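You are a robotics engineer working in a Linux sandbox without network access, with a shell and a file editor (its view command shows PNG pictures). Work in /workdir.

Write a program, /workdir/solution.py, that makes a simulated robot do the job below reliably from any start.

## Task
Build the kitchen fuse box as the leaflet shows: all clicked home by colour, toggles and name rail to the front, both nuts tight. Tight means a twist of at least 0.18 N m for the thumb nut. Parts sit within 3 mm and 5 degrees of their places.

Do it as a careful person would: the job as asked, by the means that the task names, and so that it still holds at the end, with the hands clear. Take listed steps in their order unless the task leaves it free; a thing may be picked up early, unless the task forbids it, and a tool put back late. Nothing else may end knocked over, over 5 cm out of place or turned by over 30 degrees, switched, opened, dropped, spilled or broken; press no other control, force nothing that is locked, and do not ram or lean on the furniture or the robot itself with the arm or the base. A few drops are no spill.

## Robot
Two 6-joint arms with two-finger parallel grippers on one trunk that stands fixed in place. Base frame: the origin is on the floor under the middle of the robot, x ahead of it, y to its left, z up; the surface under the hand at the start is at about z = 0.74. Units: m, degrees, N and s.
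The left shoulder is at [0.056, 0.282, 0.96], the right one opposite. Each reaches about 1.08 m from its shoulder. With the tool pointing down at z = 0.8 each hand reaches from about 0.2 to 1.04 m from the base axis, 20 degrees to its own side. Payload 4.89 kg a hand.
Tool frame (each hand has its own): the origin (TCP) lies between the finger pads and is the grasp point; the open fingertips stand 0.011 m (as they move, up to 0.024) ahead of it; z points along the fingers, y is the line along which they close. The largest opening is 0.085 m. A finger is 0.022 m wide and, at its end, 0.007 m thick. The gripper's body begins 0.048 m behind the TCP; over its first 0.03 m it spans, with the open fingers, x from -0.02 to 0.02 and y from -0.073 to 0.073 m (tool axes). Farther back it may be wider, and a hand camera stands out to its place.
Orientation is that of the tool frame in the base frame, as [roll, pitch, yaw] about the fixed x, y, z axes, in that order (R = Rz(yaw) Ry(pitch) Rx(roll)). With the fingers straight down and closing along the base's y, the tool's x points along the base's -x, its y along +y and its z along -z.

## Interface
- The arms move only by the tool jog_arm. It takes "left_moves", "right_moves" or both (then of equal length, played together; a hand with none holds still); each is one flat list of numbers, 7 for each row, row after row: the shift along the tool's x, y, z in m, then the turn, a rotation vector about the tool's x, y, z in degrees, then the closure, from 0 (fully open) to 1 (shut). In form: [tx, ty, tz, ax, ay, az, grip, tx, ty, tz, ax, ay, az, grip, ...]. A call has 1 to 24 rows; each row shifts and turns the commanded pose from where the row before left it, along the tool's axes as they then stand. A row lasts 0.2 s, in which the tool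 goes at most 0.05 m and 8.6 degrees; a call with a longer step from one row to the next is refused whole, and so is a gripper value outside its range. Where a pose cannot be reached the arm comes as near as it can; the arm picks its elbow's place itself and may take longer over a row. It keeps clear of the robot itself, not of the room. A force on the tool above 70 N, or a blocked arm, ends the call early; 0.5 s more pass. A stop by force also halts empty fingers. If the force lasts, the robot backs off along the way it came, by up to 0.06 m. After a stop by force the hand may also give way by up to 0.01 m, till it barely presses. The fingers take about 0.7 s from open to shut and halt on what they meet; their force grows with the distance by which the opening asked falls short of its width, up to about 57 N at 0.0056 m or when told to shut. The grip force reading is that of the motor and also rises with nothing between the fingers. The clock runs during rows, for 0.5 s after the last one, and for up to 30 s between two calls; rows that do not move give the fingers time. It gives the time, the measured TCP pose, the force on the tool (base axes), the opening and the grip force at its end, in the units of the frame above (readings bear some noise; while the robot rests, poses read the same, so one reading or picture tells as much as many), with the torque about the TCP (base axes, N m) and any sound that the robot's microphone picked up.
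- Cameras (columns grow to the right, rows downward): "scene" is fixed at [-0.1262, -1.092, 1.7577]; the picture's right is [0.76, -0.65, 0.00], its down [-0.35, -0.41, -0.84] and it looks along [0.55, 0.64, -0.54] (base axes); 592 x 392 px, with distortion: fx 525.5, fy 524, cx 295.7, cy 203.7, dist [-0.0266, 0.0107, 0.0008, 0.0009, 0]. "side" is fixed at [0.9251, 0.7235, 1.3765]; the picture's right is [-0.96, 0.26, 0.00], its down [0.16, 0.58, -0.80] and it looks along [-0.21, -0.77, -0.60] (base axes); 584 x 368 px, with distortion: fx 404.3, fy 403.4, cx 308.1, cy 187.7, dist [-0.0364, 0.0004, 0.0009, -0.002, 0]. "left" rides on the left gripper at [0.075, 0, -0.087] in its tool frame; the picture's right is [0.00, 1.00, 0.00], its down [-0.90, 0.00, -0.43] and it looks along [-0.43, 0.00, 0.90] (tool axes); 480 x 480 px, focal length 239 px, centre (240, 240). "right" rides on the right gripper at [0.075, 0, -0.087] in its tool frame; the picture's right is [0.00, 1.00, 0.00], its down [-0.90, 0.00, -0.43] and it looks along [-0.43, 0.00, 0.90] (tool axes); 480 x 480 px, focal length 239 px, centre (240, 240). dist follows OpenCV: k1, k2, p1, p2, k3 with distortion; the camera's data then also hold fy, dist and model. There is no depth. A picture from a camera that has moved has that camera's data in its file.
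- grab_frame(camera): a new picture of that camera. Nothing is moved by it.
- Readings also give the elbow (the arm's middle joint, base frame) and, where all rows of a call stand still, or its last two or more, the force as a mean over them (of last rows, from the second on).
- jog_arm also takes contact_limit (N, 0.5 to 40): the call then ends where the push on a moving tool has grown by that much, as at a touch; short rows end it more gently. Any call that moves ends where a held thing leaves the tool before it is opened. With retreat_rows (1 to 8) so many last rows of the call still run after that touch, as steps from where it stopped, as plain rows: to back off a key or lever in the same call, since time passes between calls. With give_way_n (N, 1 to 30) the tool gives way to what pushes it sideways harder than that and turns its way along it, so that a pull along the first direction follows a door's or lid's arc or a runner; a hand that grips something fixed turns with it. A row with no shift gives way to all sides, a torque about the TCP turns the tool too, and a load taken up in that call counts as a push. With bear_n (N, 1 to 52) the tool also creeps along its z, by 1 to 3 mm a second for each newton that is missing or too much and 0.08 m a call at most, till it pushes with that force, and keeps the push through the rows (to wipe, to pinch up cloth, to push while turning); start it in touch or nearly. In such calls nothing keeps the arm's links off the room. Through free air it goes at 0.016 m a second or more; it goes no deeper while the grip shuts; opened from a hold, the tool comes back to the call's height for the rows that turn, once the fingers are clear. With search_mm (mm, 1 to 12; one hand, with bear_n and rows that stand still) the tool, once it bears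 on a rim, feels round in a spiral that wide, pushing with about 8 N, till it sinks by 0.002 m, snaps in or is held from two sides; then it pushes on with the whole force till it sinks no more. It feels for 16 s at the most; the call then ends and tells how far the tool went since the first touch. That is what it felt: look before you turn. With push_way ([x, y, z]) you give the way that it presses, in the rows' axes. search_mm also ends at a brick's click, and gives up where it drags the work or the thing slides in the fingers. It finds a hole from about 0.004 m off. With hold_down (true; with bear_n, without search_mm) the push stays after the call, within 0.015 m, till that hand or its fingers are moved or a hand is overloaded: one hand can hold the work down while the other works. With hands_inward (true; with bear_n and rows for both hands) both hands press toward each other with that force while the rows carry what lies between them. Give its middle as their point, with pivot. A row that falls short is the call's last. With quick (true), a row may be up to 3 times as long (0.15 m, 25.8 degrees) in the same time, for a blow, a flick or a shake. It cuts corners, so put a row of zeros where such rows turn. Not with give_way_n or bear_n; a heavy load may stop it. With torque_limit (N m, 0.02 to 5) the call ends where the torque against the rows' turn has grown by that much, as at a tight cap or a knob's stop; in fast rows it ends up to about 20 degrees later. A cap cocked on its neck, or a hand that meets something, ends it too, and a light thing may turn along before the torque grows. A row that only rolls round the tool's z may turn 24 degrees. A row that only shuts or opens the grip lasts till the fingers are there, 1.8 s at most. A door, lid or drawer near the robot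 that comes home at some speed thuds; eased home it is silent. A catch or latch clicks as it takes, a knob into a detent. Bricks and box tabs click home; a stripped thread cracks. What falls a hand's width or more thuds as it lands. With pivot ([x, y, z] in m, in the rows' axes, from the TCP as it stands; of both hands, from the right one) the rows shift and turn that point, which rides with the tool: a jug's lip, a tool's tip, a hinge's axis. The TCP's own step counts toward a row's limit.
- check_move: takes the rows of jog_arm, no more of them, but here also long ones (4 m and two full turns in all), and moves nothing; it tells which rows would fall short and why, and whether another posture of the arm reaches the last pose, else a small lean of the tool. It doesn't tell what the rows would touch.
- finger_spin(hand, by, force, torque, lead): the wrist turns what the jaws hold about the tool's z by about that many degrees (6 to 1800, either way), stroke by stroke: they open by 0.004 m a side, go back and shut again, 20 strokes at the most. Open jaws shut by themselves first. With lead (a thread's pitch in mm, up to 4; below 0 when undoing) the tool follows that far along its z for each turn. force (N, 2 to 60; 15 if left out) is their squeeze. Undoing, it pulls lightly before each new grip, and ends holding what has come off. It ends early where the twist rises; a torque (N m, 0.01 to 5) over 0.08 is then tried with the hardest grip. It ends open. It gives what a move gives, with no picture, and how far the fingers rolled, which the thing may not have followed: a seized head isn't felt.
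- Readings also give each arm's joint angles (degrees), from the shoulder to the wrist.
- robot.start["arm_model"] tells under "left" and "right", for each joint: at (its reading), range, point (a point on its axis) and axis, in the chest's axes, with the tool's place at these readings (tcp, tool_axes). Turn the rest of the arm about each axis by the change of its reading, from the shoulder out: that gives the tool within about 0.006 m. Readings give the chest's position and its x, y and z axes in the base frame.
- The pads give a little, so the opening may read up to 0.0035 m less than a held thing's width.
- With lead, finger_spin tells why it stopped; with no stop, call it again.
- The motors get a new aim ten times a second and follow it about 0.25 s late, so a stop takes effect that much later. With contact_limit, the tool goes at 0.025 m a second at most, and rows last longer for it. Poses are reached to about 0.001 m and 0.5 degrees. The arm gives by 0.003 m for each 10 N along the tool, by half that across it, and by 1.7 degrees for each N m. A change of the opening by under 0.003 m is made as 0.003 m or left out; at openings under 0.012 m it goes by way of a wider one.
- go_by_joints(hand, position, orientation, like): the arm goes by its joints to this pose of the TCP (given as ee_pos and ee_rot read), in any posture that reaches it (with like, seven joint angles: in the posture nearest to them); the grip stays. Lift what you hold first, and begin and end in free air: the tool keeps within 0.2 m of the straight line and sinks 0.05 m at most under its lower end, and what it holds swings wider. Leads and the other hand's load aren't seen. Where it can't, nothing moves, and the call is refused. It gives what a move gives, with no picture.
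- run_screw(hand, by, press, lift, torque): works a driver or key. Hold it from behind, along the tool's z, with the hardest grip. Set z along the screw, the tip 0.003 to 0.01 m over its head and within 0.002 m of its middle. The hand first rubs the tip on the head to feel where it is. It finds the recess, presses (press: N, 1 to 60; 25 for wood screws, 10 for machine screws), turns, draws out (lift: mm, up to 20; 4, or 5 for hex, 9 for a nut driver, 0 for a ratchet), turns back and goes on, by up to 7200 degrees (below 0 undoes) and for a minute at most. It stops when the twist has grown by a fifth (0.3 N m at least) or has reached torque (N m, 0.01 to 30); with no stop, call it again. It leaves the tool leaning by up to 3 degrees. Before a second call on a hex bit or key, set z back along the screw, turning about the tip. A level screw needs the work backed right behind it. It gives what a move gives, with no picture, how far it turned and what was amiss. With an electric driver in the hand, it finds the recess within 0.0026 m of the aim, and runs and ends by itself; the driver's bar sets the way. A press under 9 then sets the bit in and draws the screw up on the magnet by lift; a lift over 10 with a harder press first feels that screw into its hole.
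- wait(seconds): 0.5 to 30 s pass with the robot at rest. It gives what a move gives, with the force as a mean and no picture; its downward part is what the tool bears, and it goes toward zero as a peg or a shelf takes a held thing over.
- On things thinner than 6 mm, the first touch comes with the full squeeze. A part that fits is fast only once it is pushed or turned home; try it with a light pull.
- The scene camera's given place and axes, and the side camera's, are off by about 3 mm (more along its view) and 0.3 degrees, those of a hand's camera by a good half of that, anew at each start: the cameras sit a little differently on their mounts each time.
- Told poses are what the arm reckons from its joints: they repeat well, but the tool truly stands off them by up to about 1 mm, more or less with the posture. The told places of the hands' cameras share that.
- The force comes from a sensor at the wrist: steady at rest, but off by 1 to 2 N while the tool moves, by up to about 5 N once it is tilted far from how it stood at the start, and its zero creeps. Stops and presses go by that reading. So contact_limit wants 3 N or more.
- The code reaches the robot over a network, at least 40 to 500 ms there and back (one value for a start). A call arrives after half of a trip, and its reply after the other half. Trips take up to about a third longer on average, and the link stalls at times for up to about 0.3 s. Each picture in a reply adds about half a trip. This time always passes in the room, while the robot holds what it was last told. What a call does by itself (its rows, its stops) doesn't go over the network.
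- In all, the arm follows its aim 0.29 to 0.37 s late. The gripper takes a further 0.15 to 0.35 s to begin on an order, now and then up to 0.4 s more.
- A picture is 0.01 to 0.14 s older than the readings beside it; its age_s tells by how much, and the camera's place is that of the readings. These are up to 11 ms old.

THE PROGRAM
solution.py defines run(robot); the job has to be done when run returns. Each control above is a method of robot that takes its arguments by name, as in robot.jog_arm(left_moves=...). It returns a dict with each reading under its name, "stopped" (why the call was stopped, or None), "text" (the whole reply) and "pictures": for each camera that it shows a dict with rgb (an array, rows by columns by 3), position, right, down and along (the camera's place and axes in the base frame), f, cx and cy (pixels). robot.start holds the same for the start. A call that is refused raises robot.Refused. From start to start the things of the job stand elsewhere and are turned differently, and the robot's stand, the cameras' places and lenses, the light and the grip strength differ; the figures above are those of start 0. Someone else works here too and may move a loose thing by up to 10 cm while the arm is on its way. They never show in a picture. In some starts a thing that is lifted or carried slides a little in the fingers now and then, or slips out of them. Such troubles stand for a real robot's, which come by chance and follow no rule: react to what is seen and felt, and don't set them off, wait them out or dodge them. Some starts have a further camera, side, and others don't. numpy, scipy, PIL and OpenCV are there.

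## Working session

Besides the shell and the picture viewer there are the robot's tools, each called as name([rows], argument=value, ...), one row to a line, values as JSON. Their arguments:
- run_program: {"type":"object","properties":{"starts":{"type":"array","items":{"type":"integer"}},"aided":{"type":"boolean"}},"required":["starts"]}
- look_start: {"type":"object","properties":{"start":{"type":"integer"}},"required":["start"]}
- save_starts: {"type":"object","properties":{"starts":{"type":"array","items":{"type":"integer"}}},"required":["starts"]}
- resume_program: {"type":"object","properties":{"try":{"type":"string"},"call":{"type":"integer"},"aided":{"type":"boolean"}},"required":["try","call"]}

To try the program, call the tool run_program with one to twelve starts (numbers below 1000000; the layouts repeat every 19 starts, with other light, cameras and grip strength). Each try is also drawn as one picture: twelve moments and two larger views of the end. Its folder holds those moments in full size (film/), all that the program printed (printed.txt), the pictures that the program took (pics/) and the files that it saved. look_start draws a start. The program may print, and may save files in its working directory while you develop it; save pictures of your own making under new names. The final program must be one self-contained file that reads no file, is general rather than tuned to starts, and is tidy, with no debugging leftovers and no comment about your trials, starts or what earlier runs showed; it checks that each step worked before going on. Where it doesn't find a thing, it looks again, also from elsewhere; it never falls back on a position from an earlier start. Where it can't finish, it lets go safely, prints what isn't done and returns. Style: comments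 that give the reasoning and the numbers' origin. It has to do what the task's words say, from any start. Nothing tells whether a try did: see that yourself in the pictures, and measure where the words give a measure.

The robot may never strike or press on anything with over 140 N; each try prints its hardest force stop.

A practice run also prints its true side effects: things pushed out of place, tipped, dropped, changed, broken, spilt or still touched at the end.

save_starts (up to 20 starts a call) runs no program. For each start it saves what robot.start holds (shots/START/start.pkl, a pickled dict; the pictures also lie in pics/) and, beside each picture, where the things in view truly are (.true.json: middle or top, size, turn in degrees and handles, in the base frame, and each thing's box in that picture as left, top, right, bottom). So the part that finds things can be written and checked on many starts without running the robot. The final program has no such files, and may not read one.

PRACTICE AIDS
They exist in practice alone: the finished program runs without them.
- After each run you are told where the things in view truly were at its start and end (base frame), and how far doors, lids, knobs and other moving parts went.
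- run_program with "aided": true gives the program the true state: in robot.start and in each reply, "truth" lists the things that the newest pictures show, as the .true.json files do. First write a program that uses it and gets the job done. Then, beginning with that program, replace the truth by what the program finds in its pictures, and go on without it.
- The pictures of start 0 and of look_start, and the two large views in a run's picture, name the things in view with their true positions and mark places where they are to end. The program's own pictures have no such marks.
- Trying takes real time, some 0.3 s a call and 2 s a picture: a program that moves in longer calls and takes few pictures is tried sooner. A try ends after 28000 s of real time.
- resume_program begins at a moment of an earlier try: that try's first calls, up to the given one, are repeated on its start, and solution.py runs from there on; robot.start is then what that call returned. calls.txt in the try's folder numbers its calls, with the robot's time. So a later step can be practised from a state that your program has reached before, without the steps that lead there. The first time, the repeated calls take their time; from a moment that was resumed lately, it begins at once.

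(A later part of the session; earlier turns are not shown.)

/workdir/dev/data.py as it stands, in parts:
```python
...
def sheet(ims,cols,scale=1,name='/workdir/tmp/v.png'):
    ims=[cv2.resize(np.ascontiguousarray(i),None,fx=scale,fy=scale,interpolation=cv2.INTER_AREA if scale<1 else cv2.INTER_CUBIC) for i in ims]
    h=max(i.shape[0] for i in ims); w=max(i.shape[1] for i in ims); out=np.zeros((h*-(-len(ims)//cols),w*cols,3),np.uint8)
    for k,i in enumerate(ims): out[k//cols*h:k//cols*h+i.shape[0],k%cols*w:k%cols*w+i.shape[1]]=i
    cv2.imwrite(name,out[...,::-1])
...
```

```bash
cd /workdir; cat src/f_plan.py; cat dev/ov.py dev/data.py; ls runs | tail -14; ls runs/019_start281 runs/019_start281/pics | head -30
```

```text
# ---------------------------------------------------------------------------------------------------- planning
# A part is moved by a grasp that suits both where it lies and where it is to go. Costs are in rough points: a
# grasp from straight above on a broad face costs about 10, a lean of 45 degrees 18 more, a change of hands 30.

STANDOFF = 60  # the hand comes in along its fingers from this far; from there the part is in the picture's middle
RETREAT = 30  # and goes back at least this far when it has let go
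HOVER = 22  # a part is lifted and set down straight over this height
OFF_CENTRE = (0, -4, 4, -8, 8, -14, 14, -21, 21)  # where along a face the pads, 22 wide and 37.5 long, may be set


class Grasps:
    """The ways to pinch a kind of part: tool poses in the part's frame, with width, cost and number of the zone."""

    def __init__(self, kind):
        self.kind, self.by_tilt, tools, facts = kind, {}, [], []
        for zone, (axis, low, high) in enumerate(kind.zones):
            size, middle, y = np.subtract(high, low), np.add(low, high) / 2, np.eye(3)[axis]
            width, counts = size[axis], np.where(y, 1, np.ceil(size / 1.5))
            ticks = [((np.arange(n) + 0.5) / n - 0.5) * s for n, s in zip(counts, size)]
            cells = np.array(list(itertools.product(*ticks)))
            for angle in range(0, 360, 10):
                z = turn(angle * y) @ np.roll(y, 1)
                x, reach = np.cross(y, z), np.abs(z) @ size / 2
                depths = np.arange(3, min(2 * reach, 33) + 0.1, 1.5)
                sides, tips = (a.reshape(-1, 1) for a in np.meshgrid(OFF_CENTRE, depths - reach))
                covered = (np.abs(cells @ x - sides) < 11) & (cells @ z < tips) & (cells @ z > tips - 37.5)
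                area = covered.mean(1) * size.prod() / width
                # Weight and push turn a part in the fingers the more, the farther from the pads' patch they act.
                lever = middle + covered @ cells / np.maximum(covered.sum(1, keepdims=True), 1) - kind.centre
                cost = 2500 / np.maximum(area, 1) + 0.7 * np.abs(lever @ x) + 0.15 * np.abs(lever @ z)
                cost += 0.2 * np.abs(sides[:, 0])
                ends = middle + sides * x + tips * z
                corners = np.array([a * x + b * y for a in (-11, 0, 11) for b in (-width / 2 - 3, width / 2 + 3)])
                free = kind.bulk.distance((ends[:, None] + corners).reshape(-1, 3)).reshape(len(ends), -1).min(1) > 1.4
                for i in np.flatnonzero(free & (area >= 60)):
                    tools += [pose(ends[i] - reach_of_tips(width) * z, np.stack([s * x, s * y, z], 1)) for s in (1, -1)]
                    facts += [(width, cost[i], zone)] * 2
        copies = [pose(rotation=turn(yaw * Z)) for yaw in range(0, 180 if kind.round else 1, 30)]
        self.tools = np.concatenate([copy @ np.array(tools) for copy in copies])
        self.widths, self.costs, self.zones = np.array(facts * len(copies)).T

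    def skewed(self, frame, yaw, tilt):
        """The grasps, turned about the fingertips: round the vertical, and so that one finger stands higher."""
        tools, reach = frame @ self.tools, reach_of_tips(self.widths)[:, None]
        tips = tools[:, :3, 3] + reach * tools[:, :3, 2]
        tools[:, :3, :3] = turn(yaw * Z) @ tools[:, :3, :3] @ turn(tilt * X)
        tools[:, :3, 3] = tips - reach * tools[:, :3, 2]
        return inverse(frame) @ tools

    def costs_at(self, frame):
        """What each grasp's lean costs when the part lies in a pose; inf where the hand would meet the ground."""
        up = tuple(frame[2, :3].round(3))
        if up not in self.by_tilt:
            upward, lowest = np.array([*up, 0]) @ self.tools, np.empty(len(self.tools))
            for width in np.unique(self.widths):
                points, same = hand_points(round(width)), self.widths == width
                lowest[same] = (upward[same, :3] @ points[ConvexHull(points).vertices].T).min(1) + upward[same, 3]
            leans = np.degrees(np.arccos(np.clip(-upward[:, 2], -1, 1)))
            free = (lowest > (self.kind.bulk.corners @ up).min() + 1.3) & (leans < 82)
            self.by_tilt[up] = np.where(free, 0.3 * leans + 0.02 * np.maximum(leans - 30, 0) ** 2, np.inf)
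        return self.by_tilt[up]

    def righting_costs(self, frames, uprights, site):
        """For each of some poses in front of the board, about what it costs to bring the part into any upright one."""
        costs = self.costs + self.costs_at(frames[0]) + self.costs_at(uprights[0])
        usable = np.argsort(costs)[:400]
        tools = [np.array(poses)[:, None] @ self.tools[usable] for poses in (frames, uprights)]
        reached = [reachable(side, tools[0], 1.5) & reachable(side, tools[1], 1.5).any(0) for side in ("left", "right")]
        # A hand whose body, 130 mm behind the TCP, leans over toward the box may well lack room there.
        cramped = (inverse(site) @ tools[0] @ (0, 0, -130, 1))[..., 1] > -160
        return np.where(np.any(reached, 0), costs[usable] + 40 * cramped, np.inf).min(1)


grasps_of = functools.lru_cache(maxsize=None)(Grasps)


def lean_of(tools):
    return np.degrees(np.arccos(np.clip(-tools[..., 2, 2], -1, 1)))


def backed(tool, by):
    return shifted(tool, -by * tool[:3, 2])


def hand_room(side, kind, frame, grasp, width, obstacles, offsets, margins, retreat):
    """The least room round the hand as it takes or leaves a part, and the opening to do that with.

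    Shut, the hand moves by the offsets. Open by one of the margins, it moves back along its fingers by the retreat.
    """
    tool, room = frame @ grasp, 6.0
    for stop in [tool, *(shifted(tool, by) for by in offsets), backed(tool, retreat / 2), backed(tool, retreat)]:
        joints = joints_for(side, stop)
        if not in_range(joints, 0.8):
            return 0, None
        room = min(room, room_at(obstacles, *posture(side, joints), hand_points(round(width)), 6))
        if room < 1.3:
            return 0, None
    best = (0, None)
    for margin in margins:
        opening = min(OPEN, round(width + margin))
        points = hand_points(opening)
        # The part's own edges are tested against the hand too: a corner could hide between the hand's points.
        own = min(kind.bulk.distance(apply(grasp, points)).min(),
                  hand_shape(opening).distance(apply(inverse(grasp), kind.bulk.edge_points)).min())
        others = [obstacles.clearance(apply(backed(tool, by), points), enough=6) for by in range(0, retreat + 1, 10)]
        open_room = min(room, 2 * own, *others)
        if open_room > best[0] + 0.5:
            best = (open_room, opening)
        if open_room >= room:
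            break
    return best if best[0] >= 1.3 else (0, None)


@functools.lru_cache(maxsize=None)
def hand_shape(opening):
    return Shape(hand_solids(opening) + CAMERA_BODY, spacing=50)


@dataclasses.dataclass
class Move:
    arm: Arm
    part: "Part"
    approach: np.ndarray  # the tool's pose in the part's frame before the fingers shut
    grasp: np.ndarray  # and after
    width: float
    target: np.ndarray  # the part's pose at the end
    opening: float  # of the fingers before they take the part
    release: float  # and after they have let go
    seats: bool  # whether the target is the part's place in the box
    cost: float


# Where no hand can come square to a part, it comes askew, and the shutting fingers turn the part.
SKEWS = sorted(itertools.product((0, -10, 10, -20, 20, -32, 32, -45, 45), (0, -10, 10, -20, 20)),
               key=lambda skew: abs(skew[0]) + 1.5 * abs(skew[1]))[1:]


def best_move(arms, busy, part, targets, obstacles, box, unrest, skew):
    """The cheapest move of a part to one of the targets, each a pose and its cost; None if there is none.

    box: its pose, if the targets are the part's place in it. unrest: how much chance is mixed into the costs, so
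    that a failed try is not simply repeated.
    """
    kind, grasps, seats, entry = part.kind, grasps_of(part.kind), box is not None, [HOVER * Z]
    if seats:
        entry = np.vstack([np.linspace(*kind.entry[:2], 6), kind.entry[2:]]) @ box[:3, :3].T

    def postures(side, tools):
        return joints_for(side, tools), reachable(side, tools)

    chance = np.random.default_rng(unrest)
    costs = grasps.costs + grasps.costs_at(part.frame) + unrest * chance.random(len(grasps.costs))
    # Askew, the pads meet a part at places that lie apart; more than 26 mm would take those off the pads.
    approaches = grasps.skewed(part.frame, *skew)
    costs[grasps.widths * np.sin(np.radians(np.hypot(skew[0], 3 * skew[1]).clip(0, 90))) > 26] = np.inf
    if seats:
        # The push that clicks a part home should come along the fingers; a nut needs the tool on its axis. A bar
        # has to be felt into its sharp-edged holder, which is worth setting it upright first.
        leans, most = lean_of(grasps.tools), 11 if kind in BARS and part.frame[2, 2] < 0.9 else 31
        fitting = (leans < 1) & (np.abs(grasps.tools[:, :2, 3]).max(1) < 0.1) if kind.round else leans < most
        costs = np.where(fitting & (grasps.zones == 0), costs + 2 * leans, np.inf)
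    options = []
    for a, arm in enumerate(arms):
        usable = np.flatnonzero(costs < np.inf)
        first, reached = postures(arm.side, part.frame @ approaches[usable])
        usable, first = usable[reached], first[reached]
        for t, (target, extra) in enumerate(targets):
            at_target = grasps.costs_at(target) + extra + unrest * chance.random()
            both_ends = at_target[usable] < np.inf
            chosen, start = usable[both_ends], first[both_ends]
            last, reached = postures(arm.side, target @ grasps.tools[chosen])
            total = (costs[chosen] + at_target[chosen] + (0 if arm is busy else 30)
                     + 0.03 * effort(arm, start) + 0.04 * np.abs(last - start).max(1))
            options.append(np.c_[total, np.full(len(chosen), a), np.full(len(chosen), t), chosen][reached])
    options = np.vstack(options or [np.empty((0, 4))])
    best, best_cost, taking, tests = None, np.inf, {}, 0
    for cost, a, t, i in options[np.argsort(options[:, 0])]:
        if cost >= best_cost or tests > (2500 if best is None else 150):
            break
        arm, target = arms[int(a)], targets[int(t)][0]
        approach, grasp, width = approaches[int(i)], grasps.tools[int(i)], grasps.widths[int(i)]
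        if (a, i) not in taking:
            taking[a, i] = hand_room(arm.side, kind, part.frame, approach, width, obstacles, (HOVER / 2 * Z, HOVER * Z),
                                     (16, 9, 26, 38) if any(skew) else (16, 9), STANDOFF)
            tests += 1
        if taking[a, i][0]:
            leaving = hand_room(arm.side, kind, target, grasp, width, obstacles, entry, (10, 5), RETREAT)
            tests += 1
            cost += 30 / taking[a, i][0] + 30 / max(leaving[0], 1e-9) - 10
            if leaving[0] and cost < best_cost:
                best = Move(arm, part, approach, grasp, width, target, taking[a, i][1], leaving[1], seats, cost)
                best_cost = cost
                best.facts = str(skew) + ' cost %.0f tests %d/%d room %.1f %.1f zone %d' % (cost, tests, len(options), taking[a, i][0], leaving[0], grasps.zones[int(i)])  #D
    return best
# ov.py run pic[,pic..] kind : overlay of the believed pose on the pictures (note taken BEFORE the fit of that picture; 'n' uses next note)
from p1 import *
ALL={k.name:k for k in KIND.values()}
def notes(run):
    out=[]; f=open(f'/workdir/runs/{run}/notes.pkl','rb')
    while True:
        try: out.append(pickle.load(f))
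        except EOFError: return out
def pics(run):
    N=notes(run); S=shots(run); S=[s for s in S if not os.path.basename(s['file']).startswith('000')]
    return {n['pic']:(n,S[n['pic']-3]) for n in N[2:]}
def world_of(n):
    w=World(); w.site=n['site']; w.box.frame=n['box']
    for k,pl in (STEPS[:n['done']] if n.get('built') is None else [STEPS[i] for i in n['built']]):
        p=Part(k,None,1); w.parts.append(p); w.build_in(p,pose(pl))
    w.parts=[Part(ALL[k],f,1) for k,f in n['parts']]; return w
def zoom(pic,items,centre,half=70,z=4,raw=None):
    u=np.clip(np.round(pic.project(np.array([centre]))[0]).astype(int),half,480-half); o=u-half
    im=np.clip(255*(pic.rgb/255.).clip(0,2)**0.7,0,255).astype(np.uint8)[o[1]:o[1]+2*half,o[0]:o[0]+2*half]; im=cv2.resize(im,None,fx=z,fy=z,interpolation=cv2.INTER_CUBIC)
    for shape,frame,scene,col in items:
        ch,_=outline(pic,shape,frame,scene)
        for q in pic.project(apply(frame,shape.edge_points[ch])): cv2.circle(im,tuple(np.round((q-o+0.5)*z-0.5).astype(int).tolist()),1,col,-1)
    return im
def true_of(n,kind,near):
    c=[np.array(t['centre'])*1000 for t in n['truth'] or [] if KIND.get(t['name']) is kind]
    return min(c,key=lambda c:np.linalg.norm(c-near)) if c else None
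if __name__=='__main__':
    ims=[]
    for spec in sys.argv[1:]:
        run,k,name=spec.split(':'); n,s=pics(run)[int(k)]; w=world_of(n); pic=Picture(s,n['mount'],n['opening'])
        cand=[p for p in w.parts if p.kind.name.startswith(name)]; part=min(cand,key=lambda p:np.linalg.norm(p.frame[:3,3]-pic.tool[:3,3])); scene=w.scene(part)
        mid=apply(part.frame,part.kind.shape.middle); t=true_of(n,part.kind,mid)
        if n['load']: res=fit_held(pic,part.kind,part.frame,scene)
        else: res=fit_lying(pic,part.kind,part.frame,scene,7)
        tight=judged(pic,part.kind,fit(pic,part.kind.shape,part.frame,scene,(8,8,.7,.4,.4,8),7),scene)
        print(spec,'prior',t-mid,'res %.2f'%res[0],t-apply(res[2],part.kind.shape.middle),'tight %.2f'%tight[0],t-apply(tight[2],part.kind.shape.middle),np.array(data.LAST['judged'].last))
        ims.append(zoom(pic,[(part.kind.shape,tight[2],scene,(255,0,255))],mid))
    sheet(ims,3)
import glob,json,pickle,cv2,numpy as np,os,re
from mock import truth_of
BOX={int(k):v for k,v in json.load(open('/workdir/dev/box.json')).items()}
def shot(f):
    f=os.path.splitext(f)[0]; d=json.load(open(f+'.json')); d={k:(np.array(v) if isinstance(v,list) else v) for k,v in d.items()}
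    d['rgb']=cv2.imread(f+'.png')[...,::-1].copy(); d['side']='left' if f.endswith('left') else 'right'; d['file']=f; return d
def shots(run): return [shot(f) for f in sorted(glob.glob(f'/workdir/runs/{run}/pics/*.png')) if re.search('left|right',os.path.basename(f))]
SURVEYS=sorted(int(d.split('start')[1]) for d in glob.glob('/workdir/runs/007_*'))
def sheet(ims,cols,scale=1,name='/workdir/tmp/v.png'):
    ims=[cv2.resize(np.ascontiguousarray(i),None,fx=scale,fy=scale,interpolation=cv2.INTER_AREA if scale<1 else cv2.INTER_CUBIC) for i in ims]
    h=max(i.shape[0] for i in ims); w=max(i.shape[1] for i in ims); out=np.zeros((h*-(-len(ims)//cols),w*cols,3),np.uint8)
    for k,i in enumerate(ims): out[k//cols*h:k//cols*h+i.shape[0],k%cols*w:k%cols*w+i.shape[1]]=i
    cv2.imwrite(name,out[...,::-1])
def load(pattern='[a-z]_*.py'):
    g={'log':lambda *a:None,'__name__':'builtins'}
    for f in sorted(glob.glob('/workdir/src/'+pattern)): exec(compile(open(f).read(),f,'exec'),g)
    class G(dict): pass
    global LAST; LAST=g
    return {k:v for k,v in g.items() if not k.startswith('__')}
017_start277
018_start268
019_start278
019_start279
019_start280
019_start281
019_start282
019_start283
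019_start284
019_start292
019_start294
019_start298
019_start302
019_start303
runs/019_start281:
calls.txt
film
film.png
pics
printed.txt
solution.py

runs/019_start281/pics:
000_left.json
000_left.png
000_right.json
000_right.png
000_scene.json
000_scene.png
000_side.json
000_side.png
004_right.json
004_right.png
006_right.json
006_right.png
009_right.json
009_right.png
011_right.json
011_right.png
014_right.json
014_right.png
028_right.json
028_right.png
040_right.json
```

```bash
cd /workdir; cat dev/p1.py dev/w5.py; cat runs/019_start281/printed.txt; ls runs/019_start281/pics/*.png | xargs -n1 basename | tr '\n' ' '; grep -n "" runs/019_start281/calls.txt | sed -n '285,340p' | cut -c1-170
```

```text
# planner over all layouts, kinematic only
from v2 import *
g=load('[a-h]_*.py'); globals().update(g)
import data; CAR=[]; data.LAST['log']=lambda *a: (CAR.append(a[1]) if a[0]=='   carry' else None, print(*a) if V else None)
from mock import Mock
KIND={'fuse box cover':COVER,'earth leakage switch':SWITCH,'hob breaker':BREAKERS['yellow'],'appliance breaker':BREAKERS['blue'],'socket breaker':BREAKERS['grey'],'light breaker':BREAKERS['red'],'neutral bar':NEUTRAL_BAR,'earth bar':EARTH_BAR,'comb busbar':BUSBAR,'thumb nut':NUT}
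V=sys.argv[-1]=="v"
def setup(L,flip):
    m=Mock(L); job=Job(m); w=job.world; w.site=w.box.frame=pose((*BOX[L],MAT),turn(-90*Z)); w.box.score=1; seen=[]
    for t in truth_of(L):
        if t['name'] not in KIND: continue
        k=KIND[t['name']]; c=np.array(t['centre'])*1000
        if any(np.linalg.norm(c-s)<5 for s in seen): continue
        seen.append(c)
        if t['tilt']<30: f=pose(rotation=turn(t['yaw']*Z))
        else:
            r=k.rests[1]; long=r[:3,1] if k is SWITCH else r[:3,0]
            f=pose(rotation=turn((t['yaw']+(90 if k is SWITCH else 0)+180*flip-np.degrees(np.arctan2(long[1],long[0])))*Z)@r[:3,:3])
        f=shifted(f,c-apply(f,k.shape.middle)); low=apply(f,k.shape.corners)[:,2].min()
        if k is not BUSBAR: f=shifted(f,((MAT if low>745 else MAT+TABLE)-low)*Z)
        w.parts.append(Part(k,f,1))
    return m,job
if __name__=='__main__':
 for L in map(int,sys.argv[1].split(',')):
  for flip in(0,1):
    m,job=setup(L,flip); w=job.world; out=[]; t0=time.time()
    job.park(); job.arm=job.arms[1]
    try:
      for kind,place in STEPS:
        o=''
        for n in range(6):
            mv=job.plan(kind,pose(place),0); job.use(mv.arm); arm=job.arm; part=mv.part
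            o+=f"{arm.side[0].upper()}{lean_of(part.frame@mv.grasp):.0f}/{lean_of(mv.target@mv.grasp):.0f}({mv.cost:.0f})"+(mv.facts.split(')')[0]+')' if not mv.facts.startswith('(0, 0)') else '')+('' if part.kind is kind else '!'+part.kind.name)
            job.travel(backed(part.frame@mv.approach,STANDOFF),mv.opening); arm.line(part.frame@mv.approach); arm.set_opening(mv.width); arm.load,arm.hold,arm.width=part,inverse(mv.grasp),mv.width
            arm.line(shifted(arm.tool,HOVER*Z)); job.travel(shifted(mv.target,w.site[:3,:3]@kind.entry[0] if mv.seats else HOVER*Z)@mv.grasp); arm.line(mv.target@mv.grasp); job.let_go(mv.release); o+=str(CAR[-1]).replace(' ','').replace('(','[').replace(')',']'); part.frame=mv.target
            if mv.seats: w.build_in(part,pose(place)); break
        else: o+='FAIL'
        out.append(o)
    except Exception as e:
        out.append('EXC '+repr(e))
        if V: raise
    print(L,flip,'t=%.0f cpu=%.0f'%(m.t,time.time()-t0),' '.join(out),flush=True)
# replay the inspects of runs: w5.py list | w5.py i,j,k | w5.py mod m r
from ov import *
import re
data.LAST["log"]=lambda *a:None
def cases(pattern):
    out=[]
    for d in sorted(glob.glob('/workdir/runs/'+pattern)):
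        run=os.path.basename(d); N={n['pic']:n for n in notes(run)}; ks=[]; seen=[]
        for l in open(d+'/log.txt'):
            m=re.search(r' pic (\d+)',l)
            if m: ks.append(int(m[1]))
            m=re.search(r'inspect \[ *(\S+) +(\S+) *\] (\d)',l)
            if m:
                k=ks[-int(m[3]):]; n=N[k[0]]; w=world_of(n); place=apply(w.site,(float(m[1]),float(m[2]),0))[:2]; T={}
                for j in k:
                    for t in N[j]['truth'] or []:
                        kind=KIND.get(t['name']); c=np.array(t['centre'])*1000
                        if kind and w.missing()[kind] and np.abs(c[:2]-place).max()<150 and all(np.linalg.norm(apply(p.frame,kind.shape.middle)-c)>9 for p in w.at_hand(kind)) and not (t['tilt']<3 and np.linalg.norm(c[:2]-w.site[:2,3])<110 and c[2]>785): T[t['name'],tuple(c)]=(kind.name,c,t['tilt'])
                if T and not any(set(T)<=s for s in seen): seen.append(set(T)); out.append((run,k,place,list(T.values())))
    return out
def replay(case,cache={}):
    run,ks,place,T=case
    if run not in cache: cache.clear(); cache[run]=pics(run)
    P=cache[run]; n=P[ks[0]][0]; w=world_of(n); pc=[Picture(P[k][1],P[k][0]['mount'],P[k][0]['opening']) for k in ks]
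    for p,l in zip(w.parts,n['leaning']): p.pictures=pc[1:] if l else []
    return w,pc
if __name__=='__main__':
    if sys.argv[1]=='list':
        C=[c for p in sys.argv[2:] for c in cases(p)]; pickle.dump(C,open('../tmp/cases.pkl','wb')); print(len(C)); sys.exit()
    C=pickle.load(open('../tmp/cases.pkl','rb'))
    for i in (range(int(sys.argv[3]),len(C),int(sys.argv[2])) if sys.argv[1]=='mod' else eval('['+sys.argv[1]+']')):
        w,pc=replay(C[i]); run,ks,place,T=C[i]; t0=time.time(); old=list(w.parts)
        (w.study if hasattr(w,'study') else lambda pc,place:(w.review(pc[0]),w.search_closely(pc,place)))(pc,place)
        new=[p for p in w.parts if p not in old]; o=''
        for name,c,tilt in T:
            m=[p for p in new if p.kind.name==name and np.linalg.norm(apply(p.frame,p.kind.shape.middle)-c)<40]
            if not m: o+=f' {name}({tilt}) MISSED'; continue
            p=m[0]; new.remove(p); d=np.linalg.norm(apply(p.frame,p.kind.shape.middle)-c); a=np.degrees(np.arccos(np.clip(p.frame[2,2],-1,1))); e=min(abs(a-tilt),abs(180-a-tilt) if p.kind is NUT else 999)
            o+=f" {name}({tilt}) {p.score:.2f} d{d:.0f} a{e:.0f}{' L'*bool(p.pictures)}{' BAD'*bool(d>4.5 or e>7)};"
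        print(i,run[9:],ks[0],o,['EXTRA '+p.kind.name for p in new] or '',['LOST '+p.kind.name for p in old if p not in w.parts] or '','%.0fs'%(time.time()-t0),flush=True)
Trying again: the blue breaker has left the fingers
Trying again: the blue breaker has left the fingers
Trying again: things round the busbar are not as they were seen
Trying again: the cover has left the fingers
Not done: no hand can get at the busbar. Still to fit: busbar, cover, thumb nut, thumb nut.
000_left.png 000_right.png 000_scene.png 000_side.png 004_right.png 006_right.png 009_right.png 011_right.png 014_right.png 028_right.png 040_right.png 048_right.png 053_right.png 067_right.png 081_right.png 089_right.png 092_right.png 107_right.png 119_right.png 127_right.png 133_right.png 143_right.png 150_right.png 155_right.png 167_right.png 175_right.png 177_right.png 179_right.png 182_right.png 184_right.png 191_right.png 196_right.png 208_right.png 219_right.png 230_right.png 232_right.png 234_right.png 237_right.png 239_right.png 244_right.png 250_right.png 261_right.png 269_right.png 274_right.png 287_right.png 294_right.png 299_right.png 310_right.png 316_right.png 321_right.png 334_right.png 340_left.png 347_left.png 349_left.png 351_left.png 354_left.png 356_left.png 358_left.png 360_left.png 362_left.png 365_left.png 367_left.png 369_left.png 371_left.png 373_left.png 375_left.png 380_right.png 382_right.png 384_right.png 386_right.png 388_right.png 390_right.png 392_right.png 394_right.png 396_right.png 399_right.png 401_right.png 403_right.png 405_right.png 407_right.png 409_right.png 411_right.png 414_right.png 285:285 540.9 s jog_arm
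286:286 541.7 s jog_arm
287:287 543.0 s jog_arm
288:288 544.2 s jog_arm
289:289 545.3 s jog_arm
290:290 549.4 s jog_arm
291:291 549.5 s grab_frame
292:292 574.7 s jog_arm
293:293 580.2 s jog_arm
294:294 582.3 s jog_arm
295:295 587.3 s jog_arm
296:296 587.4 s grab_frame
297:297 588.4 s jog_arm
298:298 590.8 s jog_arm
299:299 592.3 s jog_arm
300:300 593.8 s jog_arm
301:301 595.7 s jog_arm
302:302 599.0 s jog_arm
303:303 599.0 s grab_frame
304:304 600.9 s jog_arm
305:305 601.0 s grab_frame
306:306 602.9 s jog_arm
307:307 603.0 s grab_frame
308:308 605.1 s jog_arm
309:309 605.1 s grab_frame
310:310 622.6 s jog_arm
311:311 622.7 s grab_frame
312:312 624.6 s jog_arm
313:313 624.6 s grab_frame
314:314 626.5 s jog_arm
315:315 626.6 s grab_frame
316:316 628.5 s jog_arm
317:317 628.6 s grab_frame
318:318 643.6 s jog_arm
319:319 643.6 s grab_frame
320:320 645.5 s jog_arm
321:321 645.6 s grab_frame
322:322 647.6 s jog_arm
323:323 647.7 s grab_frame
324:324 649.4 s jog_arm
325:325 649.4 s grab_frame
326:326 663.9 s jog_arm
327:327 663.9 s grab_frame
328:328 667.0 s jog_arm
329:329 667.1 s grab_frame
330:330 673.6 s jog_arm
331:331 674.5 s jog_arm
332:332 678.1 s jog_arm
333:333 678.1 s grab_frame
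334:334 680.8 s jog_arm
335:335 680.9 s grab_frame
336:336 684.0 s jog_arm
337:337 684.0 s grab_frame
338:338 688.0 s jog_arm
339:339 688.0 s grab_frame
340:340 691.1 s jog_arm
```

```bash
cd /workdir; cat src/d_motion.py
```

```text
# ---------------------------------------------------------------------------------------------------- moving

ROW_LENGTH, ROW_TURN = 47.0, 8.3  # a little under what a row allows


class Trouble(Exception):
    """Something went otherwise than planned; it calls for a new look and another try."""


class Changed(Trouble):
    """Things are not as they were seen; the plan itself was not at fault."""


class GiveUp(Exception):
    """The job cannot be finished."""


def between(a, b, step):
    """The poses for rows of at most that length on the straight way from a to b, b included."""
    vector = turn_of(b[:3, :3] @ a[:3, :3].T)
    count = int(max(apart(a, b)[0] / step, np.linalg.norm(vector) / ROW_TURN)) + 1
    shares = np.arange(1, count + 1) / count
    return [pose(a[:3, 3] + s * (b[:3, 3] - a[:3, 3]), turn(s * vector) @ a[:3, :3]) for s in shares]


def by_joints(side, start, goal, length, angle):
    """Postures on the way on which all joints turn evenly, at most that far apart; goal included, start not."""
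    first, last = joints_for(side, start), joints_for(side, goal)
    distance, turning = apart(start, goal)
    count = int(max(distance / length, turning / angle, np.abs(last - first).max() / angle / 1.5)) + 1
    while True:
        postures = [posture(side, first + (last - first) * s) for s in np.arange(count + 1) / count]
        steps = np.array([apart(a[0], b[0]) for a, b in zip(postures, postures[1:])]).max(0) / (length, angle)
        if steps.max() <= 1:
            return postures[1:]
        count = int(count * steps.max()) + 1


def raised(side, tool, points, level):
    """The tool lifted till all its points are above a level, and drawn in if the arm is too short up there."""
    tool = shifted(tool, max(0, level - apply(tool, points)[:, 2].min()) * Z)
    for _ in range(12):
        if in_range(joints_for(side, tool), 0.5):
            return tool
        tool = shifted(tool, 15 * unit((SHOULDER * mirror(side) - tool[:3, 3]) * (1, 1, 0)))
    return None


def room_at(obstacles, tool, balls, points, enough=25.0):
    """The free room round the hand's points and the arm's links; the links, being less well known, need 5 more."""
    return min(obstacles.clearance(apply(tool, points), enough=enough),
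               obstacles.clearance(balls[:, :3], balls[:, 3] + 5, enough))


def route(side, start, goal, points, obstacles):
    """The lowest direct way from one pose to another that keeps clear of things, as a pose for each row.

    Fast rows cut corners, so 16 mm of room are asked for, except close to an end that has less itself.
    """
    ends = [(end, room_at(obstacles, *posture(side, joints_for(side, end)), points)) for end in (start, goal)]
    best, best_lack = None, np.inf
    for height in (-100, 70, 125, 190, 290):
        stops = [start] + [raised(side, end, points, MAT + height) for end in (start, goal)] + [goal]
        if any(stop is None for stop in stops):
            continue
        legs, lack = [(a, b) for a, b in zip(stops, stops[1:]) if max(apart(a, b)) > 0.01], 0
        for tool, balls in itertools.chain.from_iterable(by_joints(side, a, b, 22, 8) for a, b in legs):
            wanted = min(16, *(room - 1 + 0.12 * apart(end, tool)[0] for end, room in ends))
            lack = max(lack, wanted - room_at(obstacles, tool, balls, points))
            if lack >= best_lack:
                break
        if lack < best_lack:
            best, best_lack = legs, lack
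        if lack <= 0:
            break
    if best_lack > 8:
        raise Trouble("there is no free way for the %s hand" % side)
    path = []
    for a, b in best:  # a still row at each corner lets the arm catch up
        path += [tool for tool, _ in by_joints(side, a, b, ROW_LENGTH, ROW_TURN)] + [b]
    return path or [goal]


class Chart:
    """The table from above, for carrying a part the way on which a fall would do least harm: low over bare ground,
    away from the edges, and from standing breakers, which topple one another. Places are those of the part's centre,
    on a grid of 10 mm in the box's frame.
    """

    SIDES, BELOW = 13, 20  # the room that is kept; a part may slide down by 10 mm unnoticed
    RIM = 50  # the heights are charted every 5 mm, and this many steps farther out for the hand
    LOW, SIZE = np.array([-410, -390]), np.array([83, 62])

    def __init__(self, side, site, obstacles, skittles, points, centre):
        self.side, self.site, self.points, self.centre = side, site, points - centre, centre
        fine = self.LOW + 5 * (np.indices(2 * (self.SIZE + self.RIM)).transpose(1, 2, 0) - self.RIM)
        self.tops = obstacles.tops(fine @ site[:2, :2].T + site[:2, 3], self.SIDES) + self.BELOW - self.SIDES
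        self.cells = self.LOW + 10 * np.indices(self.SIZE).transpose(1, 2, 0)
        x, y = self.cells.transpose(2, 0, 1)
        edge = np.minimum(410 - np.abs(x), np.minimum(y + 390, 240 - y))
        skittle = np.min([np.hypot(x - a, y - b) for a, b in [(1e4, 0), *skittles]], 0)
        self.danger = np.maximum(0, 6 - edge / 15) + np.clip(8 - skittle / 15, 0, 3)

    def tools(self, places, heights, rotation):
        tools = np.tile(pose(-rotation @ self.centre, rotation), (*np.shape(heights), 1, 1))
        tools[..., :2, 3] += places @ self.site[:2, :2].T + self.site[:2, 3]
        tools[..., 2, 3] += heights
        return tools

    def layer(self, rotations):
        """For the hand in all of some orientations: the least height at each cell, and the risk of being there."""
        points = np.vstack([self.points @ (self.site[:3, :3].T @ rotation).T for rotation in rotations])
        points = points[np.argsort(points[:, 2])]
        steps = np.round(points[:, :2] / 5).clip(-self.RIM, self.RIM).astype(int) + self.RIM
        steps, lowest = np.unique(steps, axis=0, return_index=True)
        heights = np.full(self.SIZE, MAT + TABLE + self.BELOW - points[0, 2])
        for (i, j), z in zip(steps, points[lowest, 2]):
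            np.maximum(heights, self.tops[i:i + 2 * self.SIZE[0]:2, j:j + 2 * self.SIZE[1]:2] - z, out=heights)
        risks = 1 + np.maximum(0, heights + points[0, 2] - MAT - self.BELOW) / 15 + self.danger
        for rotation in rotations:
            risks[~reachable(self.side, self.tools(self.cells, heights, rotation), 0.6)] = 1e4
        return heights, risks

    def along(self, grid, places):
        return grid[tuple(np.round((places - self.LOW) / 10).clip(0, self.SIZE - 1).astype(int).T)]

    def spread(self, tool):
        """All ways from a pose in its own orientation: the sum of the risk to each cell, and the way to a cell."""
        heights, risks = self.layer([tool[:3, :3]])
        first, index = apply(inverse(self.site) @ tool, self.centre)[:2], np.arange(risks.size).reshape(risks.shape)
        pairs = [(index[1:], index[:-1], 10), (index[:, 1:], index[:, :-1], 10),
                 (index[1:, 1:], index[:-1, :-1], 14), (index[1:, :-1], index[:-1, 1:], 14)]
        a, b, length = np.hstack([(a.ravel(), b.ravel(), np.full(a.size, length)) for a, b, length in pairs])
        graph = sparse.csr_matrix((length * (risks.flat[a] + risks.flat[b]) / 2, (a, b)), shape=(risks.size,) * 2)
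        sums, parents = dijkstra(graph, False, self.along(index, first), True)

        def straight(a, b):
            return self.along(risks, np.linspace(a, b, 150)).mean() * np.linalg.norm(b - a)

        def way_to(cell, last_height):
            chain = [cell]
            while parents[chain[0]] >= 0:
                chain.insert(0, parents[chain[0]])
            places, corners = np.vstack([first, self.cells.reshape(-1, 2)[chain]]), [0]
            spent = np.r_[0, sums[chain]]
            while corners[-1] < len(chain):  # the longest straight stretch that is about as safe
                i = corners[-1]
                corners.append(next(j for j in range(len(chain), i, -1) if j == i + 1
                                    or straight(places[i], places[j]) < 1.02 * (spent[j] - spent[i]) + 8))
            legs = [np.linspace(a, b, int(np.linalg.norm(b - a) / 27) + 2)
                    for a, b in zip(places[corners], places[corners[1:]])]
            rows = np.vstack(legs)  # each corner comes twice, which makes a still row
            needs = np.array([self.along(heights, np.linspace(a, b, 6)).max() for a, b in zip(rows, rows[1:])])
            needs = np.maximum(np.r_[apply(tool, self.centre)[2], needs], np.r_[needs, last_height])
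            covered = np.r_[0, np.cumsum(np.linalg.norm(np.diff(rows, axis=0), axis=1))]
            return list(self.tools(rows, (needs - 1.3 * np.abs(covered - covered[:, None])).max(1), tool[:3, :3]))

        return sums, way_to

    def way(self, start, goal):
        """The poses from one pose to another, with the turn between them made where it is safest."""
        rotations = [start[:3, :3]] + [tool[:3, :3] for tool, _ in by_joints(self.side, start, goal, 1e4, ROW_TURN - 1)]
        heights, risks = self.layer(rotations)
        (before, way_there), (after, way_back) = self.spread(start), self.spread(goal)
        cell = (before + after + 27 * len(rotations) * risks.ravel()).argmin()
        there, back = way_there(cell, heights.flat[cell]), way_back(cell, heights.flat[cell])
        ends = [apply(way[-1], self.centre)[2] for way in (there, back)]
        turning = [self.tools(self.cells.reshape(-1, 2)[cell], z, rotation)
                   for z, rotation in zip(np.linspace(*ends, len(rotations)), rotations)]
        stops = [start] + there + turning + back[::-1] + [goal, goal]
        return [tool for a, b in zip(stops, stops[1:]) for tool in between(a, b, ROW_LENGTH)]


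class Arm:
    """One arm and its latest readings. Moves start from the measured pose, so that errors do not add up."""

    def __init__(self, robot, side):
        self.robot, self.side = robot, side
        self.closure = 0.0  # as last ordered
        self.mount = CAMERA  # the camera's true place in the tool's frame
        self.load, self.hold, self.width = None, None, 0  # the part it holds, that one's pose in the tool, its width
        self.heard = ""
        self.read(robot.start)

    def read(self, reply):
        rotation = Rotation.from_euler("xyz", reply[self.side + "_ee_rot"], degrees=True).as_matrix()
        self.locate(pose(np.multiply(reply[self.side + "_ee_pos"], 1000), rotation))
        self.force = np.array(reply.get(self.side + "_mean force", reply[self.side + "_contact_force"]), float)
        self.torque = np.array(reply[self.side + "_moment"], float)  #D
        self.opening, self.time = 1000 * reply[self.side + "_opening"], reply["t"]
        self.heard += "".join(line for line in reply["text"].splitlines() if line.startswith("heard"))

    def locate(self, tool):
        self.tool = tool
        if self.load is not None:
            self.load.frame = tool @ self.hold

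    def clicked(self):
        return "snap" in self.heard or "click" in self.heard

    def points(self):
        """Points all over the hand and its load, in the tool's frame."""
        points = hand_points(round(self.opening))
        return points if self.load is None else np.vstack([points, apply(self.hold, self.load.kind.bulk.edge_points)])

    def send(self, rows, **options):
        """Plays rows of shift, turn and closure. Returns why they ended early, or None."""
        rows = np.array(rows, float) / (1000, 1000, 1000, 1, 1, 1, 1)
        for i in range(0, len(rows), 24):
            reply = self.robot.jog_arm(**{self.side + "_moves": rows[i:i + 24].ravel().tolist()}, **options)
            self.read(reply)
            if self.load is not None and self.opening < self.width - 4:
                name, self.load = self.load.kind.name, None
                raise Changed("the %s has left the fingers" % name)
            if "out of reach" in reply["text"]:
                log('   REACH', [l for l in reply["text"].splitlines() if "reach" in l], joints_for(self.side, self.tool))  #D
                raise Trouble("the %s hand has fallen short" % self.side)
            if "blocked" in (reply["stopped"] or ""):
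                raise Trouble("the %s arm has met something" % self.side)
            if reply["stopped"]:
                return reply["stopped"]
        return None

    def follow(self, path, **options):
        """Goes through poses that lie a row apart at most."""
        steps = [inverse(a) @ b for a, b in zip([self.tool] + path, path)]
        return self.send([[*step[:3, 3], *turn_of(step), self.closure] for step in steps], **options)

    def line(self, goal, step=ROW_LENGTH, **options):
        return self.follow(between(self.tool, goal, step), **options)

    def shift(self, by, step=6, **options):
        """Moves the commanded pose, which under load runs ahead of the measured one."""
        count = int(np.linalg.norm(by) / step) + 1
        return self.send([[*(self.tool[:3, :3].T @ by / count), 0, 0, 0, self.closure]] * count, **options)

    def rest(self, **options):
        """Stands still for two rows, which gives the force as a mean."""
        return self.send([[0, 0, 0, 0, 0, 0, self.closure]] * 2, **options)

    def set_opening(self, opening):
        self.closure = float(np.clip(1 - opening / OPEN, 0, 1))
        self.send([[0, 0, 0, 0, 0, 0, self.closure]])

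    def travel(self, goal, obstacles, opening=None, site=None, skittles=()):
        """Goes to a pose through free air; empty fingers take up their new opening on the way."""
        points, path = self.points(), None
        if self.load is not None:
            chart = Chart(self.side, site, obstacles, skittles, points, apply(self.hold, self.load.kind.centre))
            path = chart.way(self.tool, goal)
            links = (posture(self.side, joints)[1] for joints in joints_for(self.side, np.array(path)))
            if (not reachable(self.side, np.array(path), 0.2).all()
                    or any(obstacles.clearance(balls[:, :3], balls[:, 3]) < 6 for balls in links)):
                path = None
            log('   carry', path and (len(path), round(max(apply(t @ self.hold, self.load.kind.bulk.corners)[:, 2].min() for t in path) - MAT)))  #D
        elif opening is not None:
            points, self.closure = np.vstack([points, hand_points(round(opening))]), 1 - opening / OPEN
        stopped = self.follow(path or route(self.side, self.tool, goal, points, obstacles))
        if stopped:
            raise Trouble("the %s hand was stopped on its way: %s" % (self.side, stopped))


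def leaning(leans, headings, rolls):
    """Tool orientations: fingers down, rolled, then leant toward each heading."""
    return np.array([turn(lean * (turn(heading * Z) @ X)) @ turn(roll * Z) @ DOWN
                     for lean in leans for heading in (headings if lean else [0]) for roll in rolls])


VIEWS = leaning((0, 12, 24, 36, 48), range(0, 360, 45), range(0, 360, 30))


def effort(arm, joints):
    """How much the arm has to move to get to these joint angles, in degrees of the slowest joint."""
    return np.abs(joints - joints_for(arm.side, arm.tool)).max(-1)


def view_of(arm, obstacles, target, distance, way=-Z):
    """A pose, with its cost, in which the camera sees a point clear of the fingers and about along a way.

    What the hand leaves free of the picture is wider than high, so its width should lie along the board.
    """
    tools = np.tile(np.eye(4), (len(VIEWS), 1, 1))
    tools[:, :3, :3] = VIEWS
    sights = VIEWS @ turn(-9 * Y) @ Z  # toward the middle of what the hand leaves free
    tools[:, :3, 3] = target - distance * sights - VIEWS @ CAMERA[:3, 3]
    joints = joints_for(arm.side, tools)
    costs = 6 * np.degrees(np.arccos(np.clip(sights @ way, -1, 1))) + 260 * np.abs(VIEWS[:, 0, 1]) + effort(arm, joints)
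    costs[~reachable(arm.side, tools, 2)] = np.inf
    for i in np.argsort(costs)[:60]:
        if costs[i] < np.inf and room_at(obstacles, *posture(arm.side, joints[i]), hand_points(round(OPEN))) > 20:
            return costs[i], tools[i]
    return np.inf, None
```

```bash
cd /workdir/dev; cat > s1.py <<'E'
from data import *
import sys
run=sys.argv[1]; ims=[]
for k in sys.argv[2].split(','):
    f=glob.glob(f'/workdir/runs/{run}/pics/{int(k):03d}_*.png')[0]; im=cv2.imread(f)[...,::-1].copy(); cv2.putText(im,k,(5,20),0,0.7,(255,0,255),2); ims.append(im)
sheet(ims,int(sys.argv[3]),float(sys.argv[4]))
E
python s1.py 019_start281 340,347,349,351,354,356 3 0.9
```

```text
(no output)
```

View /workdir/tmp/v.png

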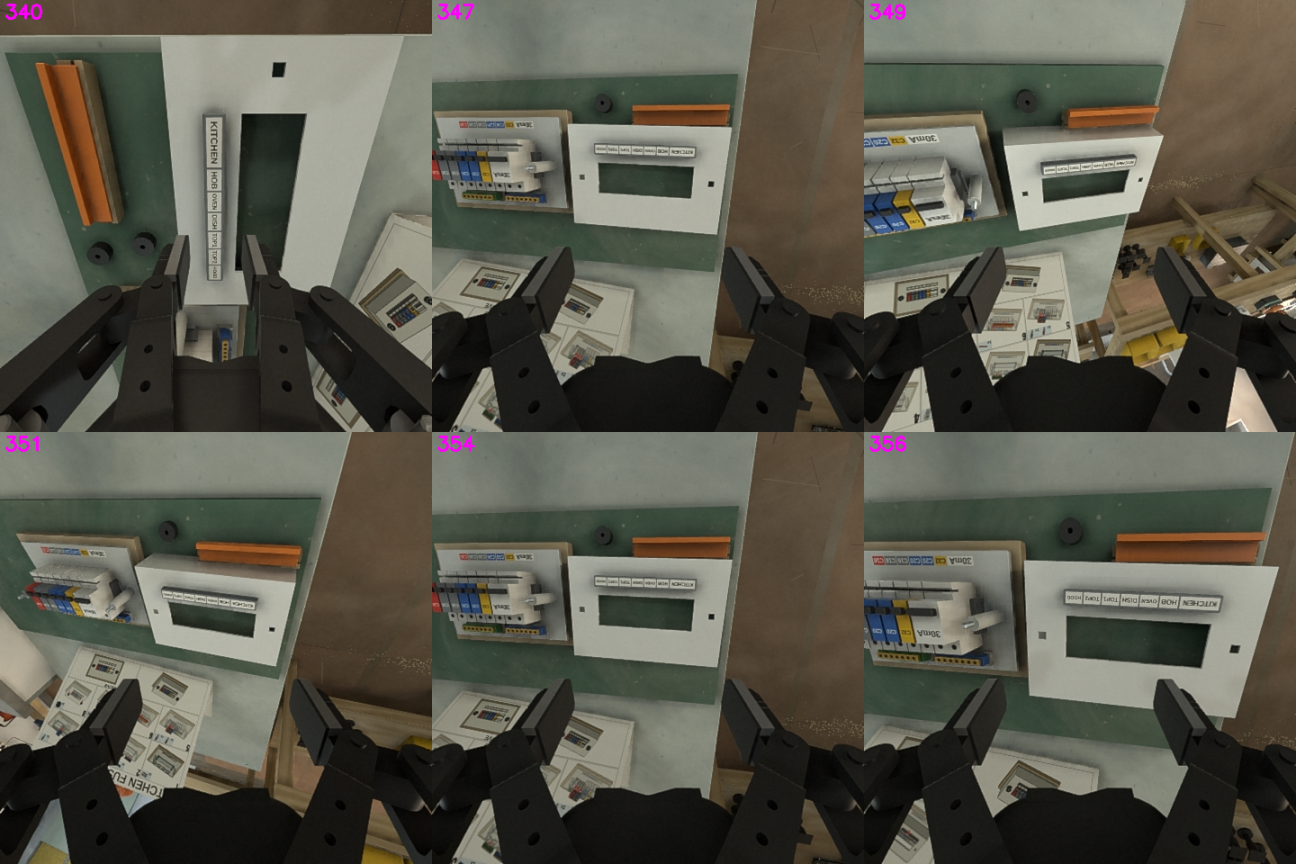

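```bash
cd /workdir/dev; python s1.py 019_start281 4,6,9,11,321,334 3 0.9; grep -c grab ../runs/019_start281/calls.txt; grep grab ../runs/019_start281/calls.txt | sed -n '44,54p'; ls ../runs/019_start281/pics/*.png | tail -n +5| sed -n '44,54p'
```

```text
79
269 512.0 s grab_frame
274 524.0 s grab_frame
279 532.7 s grab_frame
291 549.5 s grab_frame
296 587.4 s grab_frame
303 599.0 s grab_frame
305 601.0 s grab_frame
307 603.0 s grab_frame
309 605.1 s grab_frame
311 622.7 s grab_frame
313 624.6 s grab_frame
../runs/019_start281/pics/310_right.png
../runs/019_start281/pics/316_right.png
../runs/019_start281/pics/321_right.png
../runs/019_start281/pics/334_right.png
../runs/019_start281/pics/340_left.png
../runs/019_start281/pics/347_left.png
../runs/019_start281/pics/349_left.png
../runs/019_start281/pics/351_left.png
../runs/019_start281/pics/354_left.png
../runs/019_start281/pics/356_left.png
../runs/019_start281/pics/358_left.png
```

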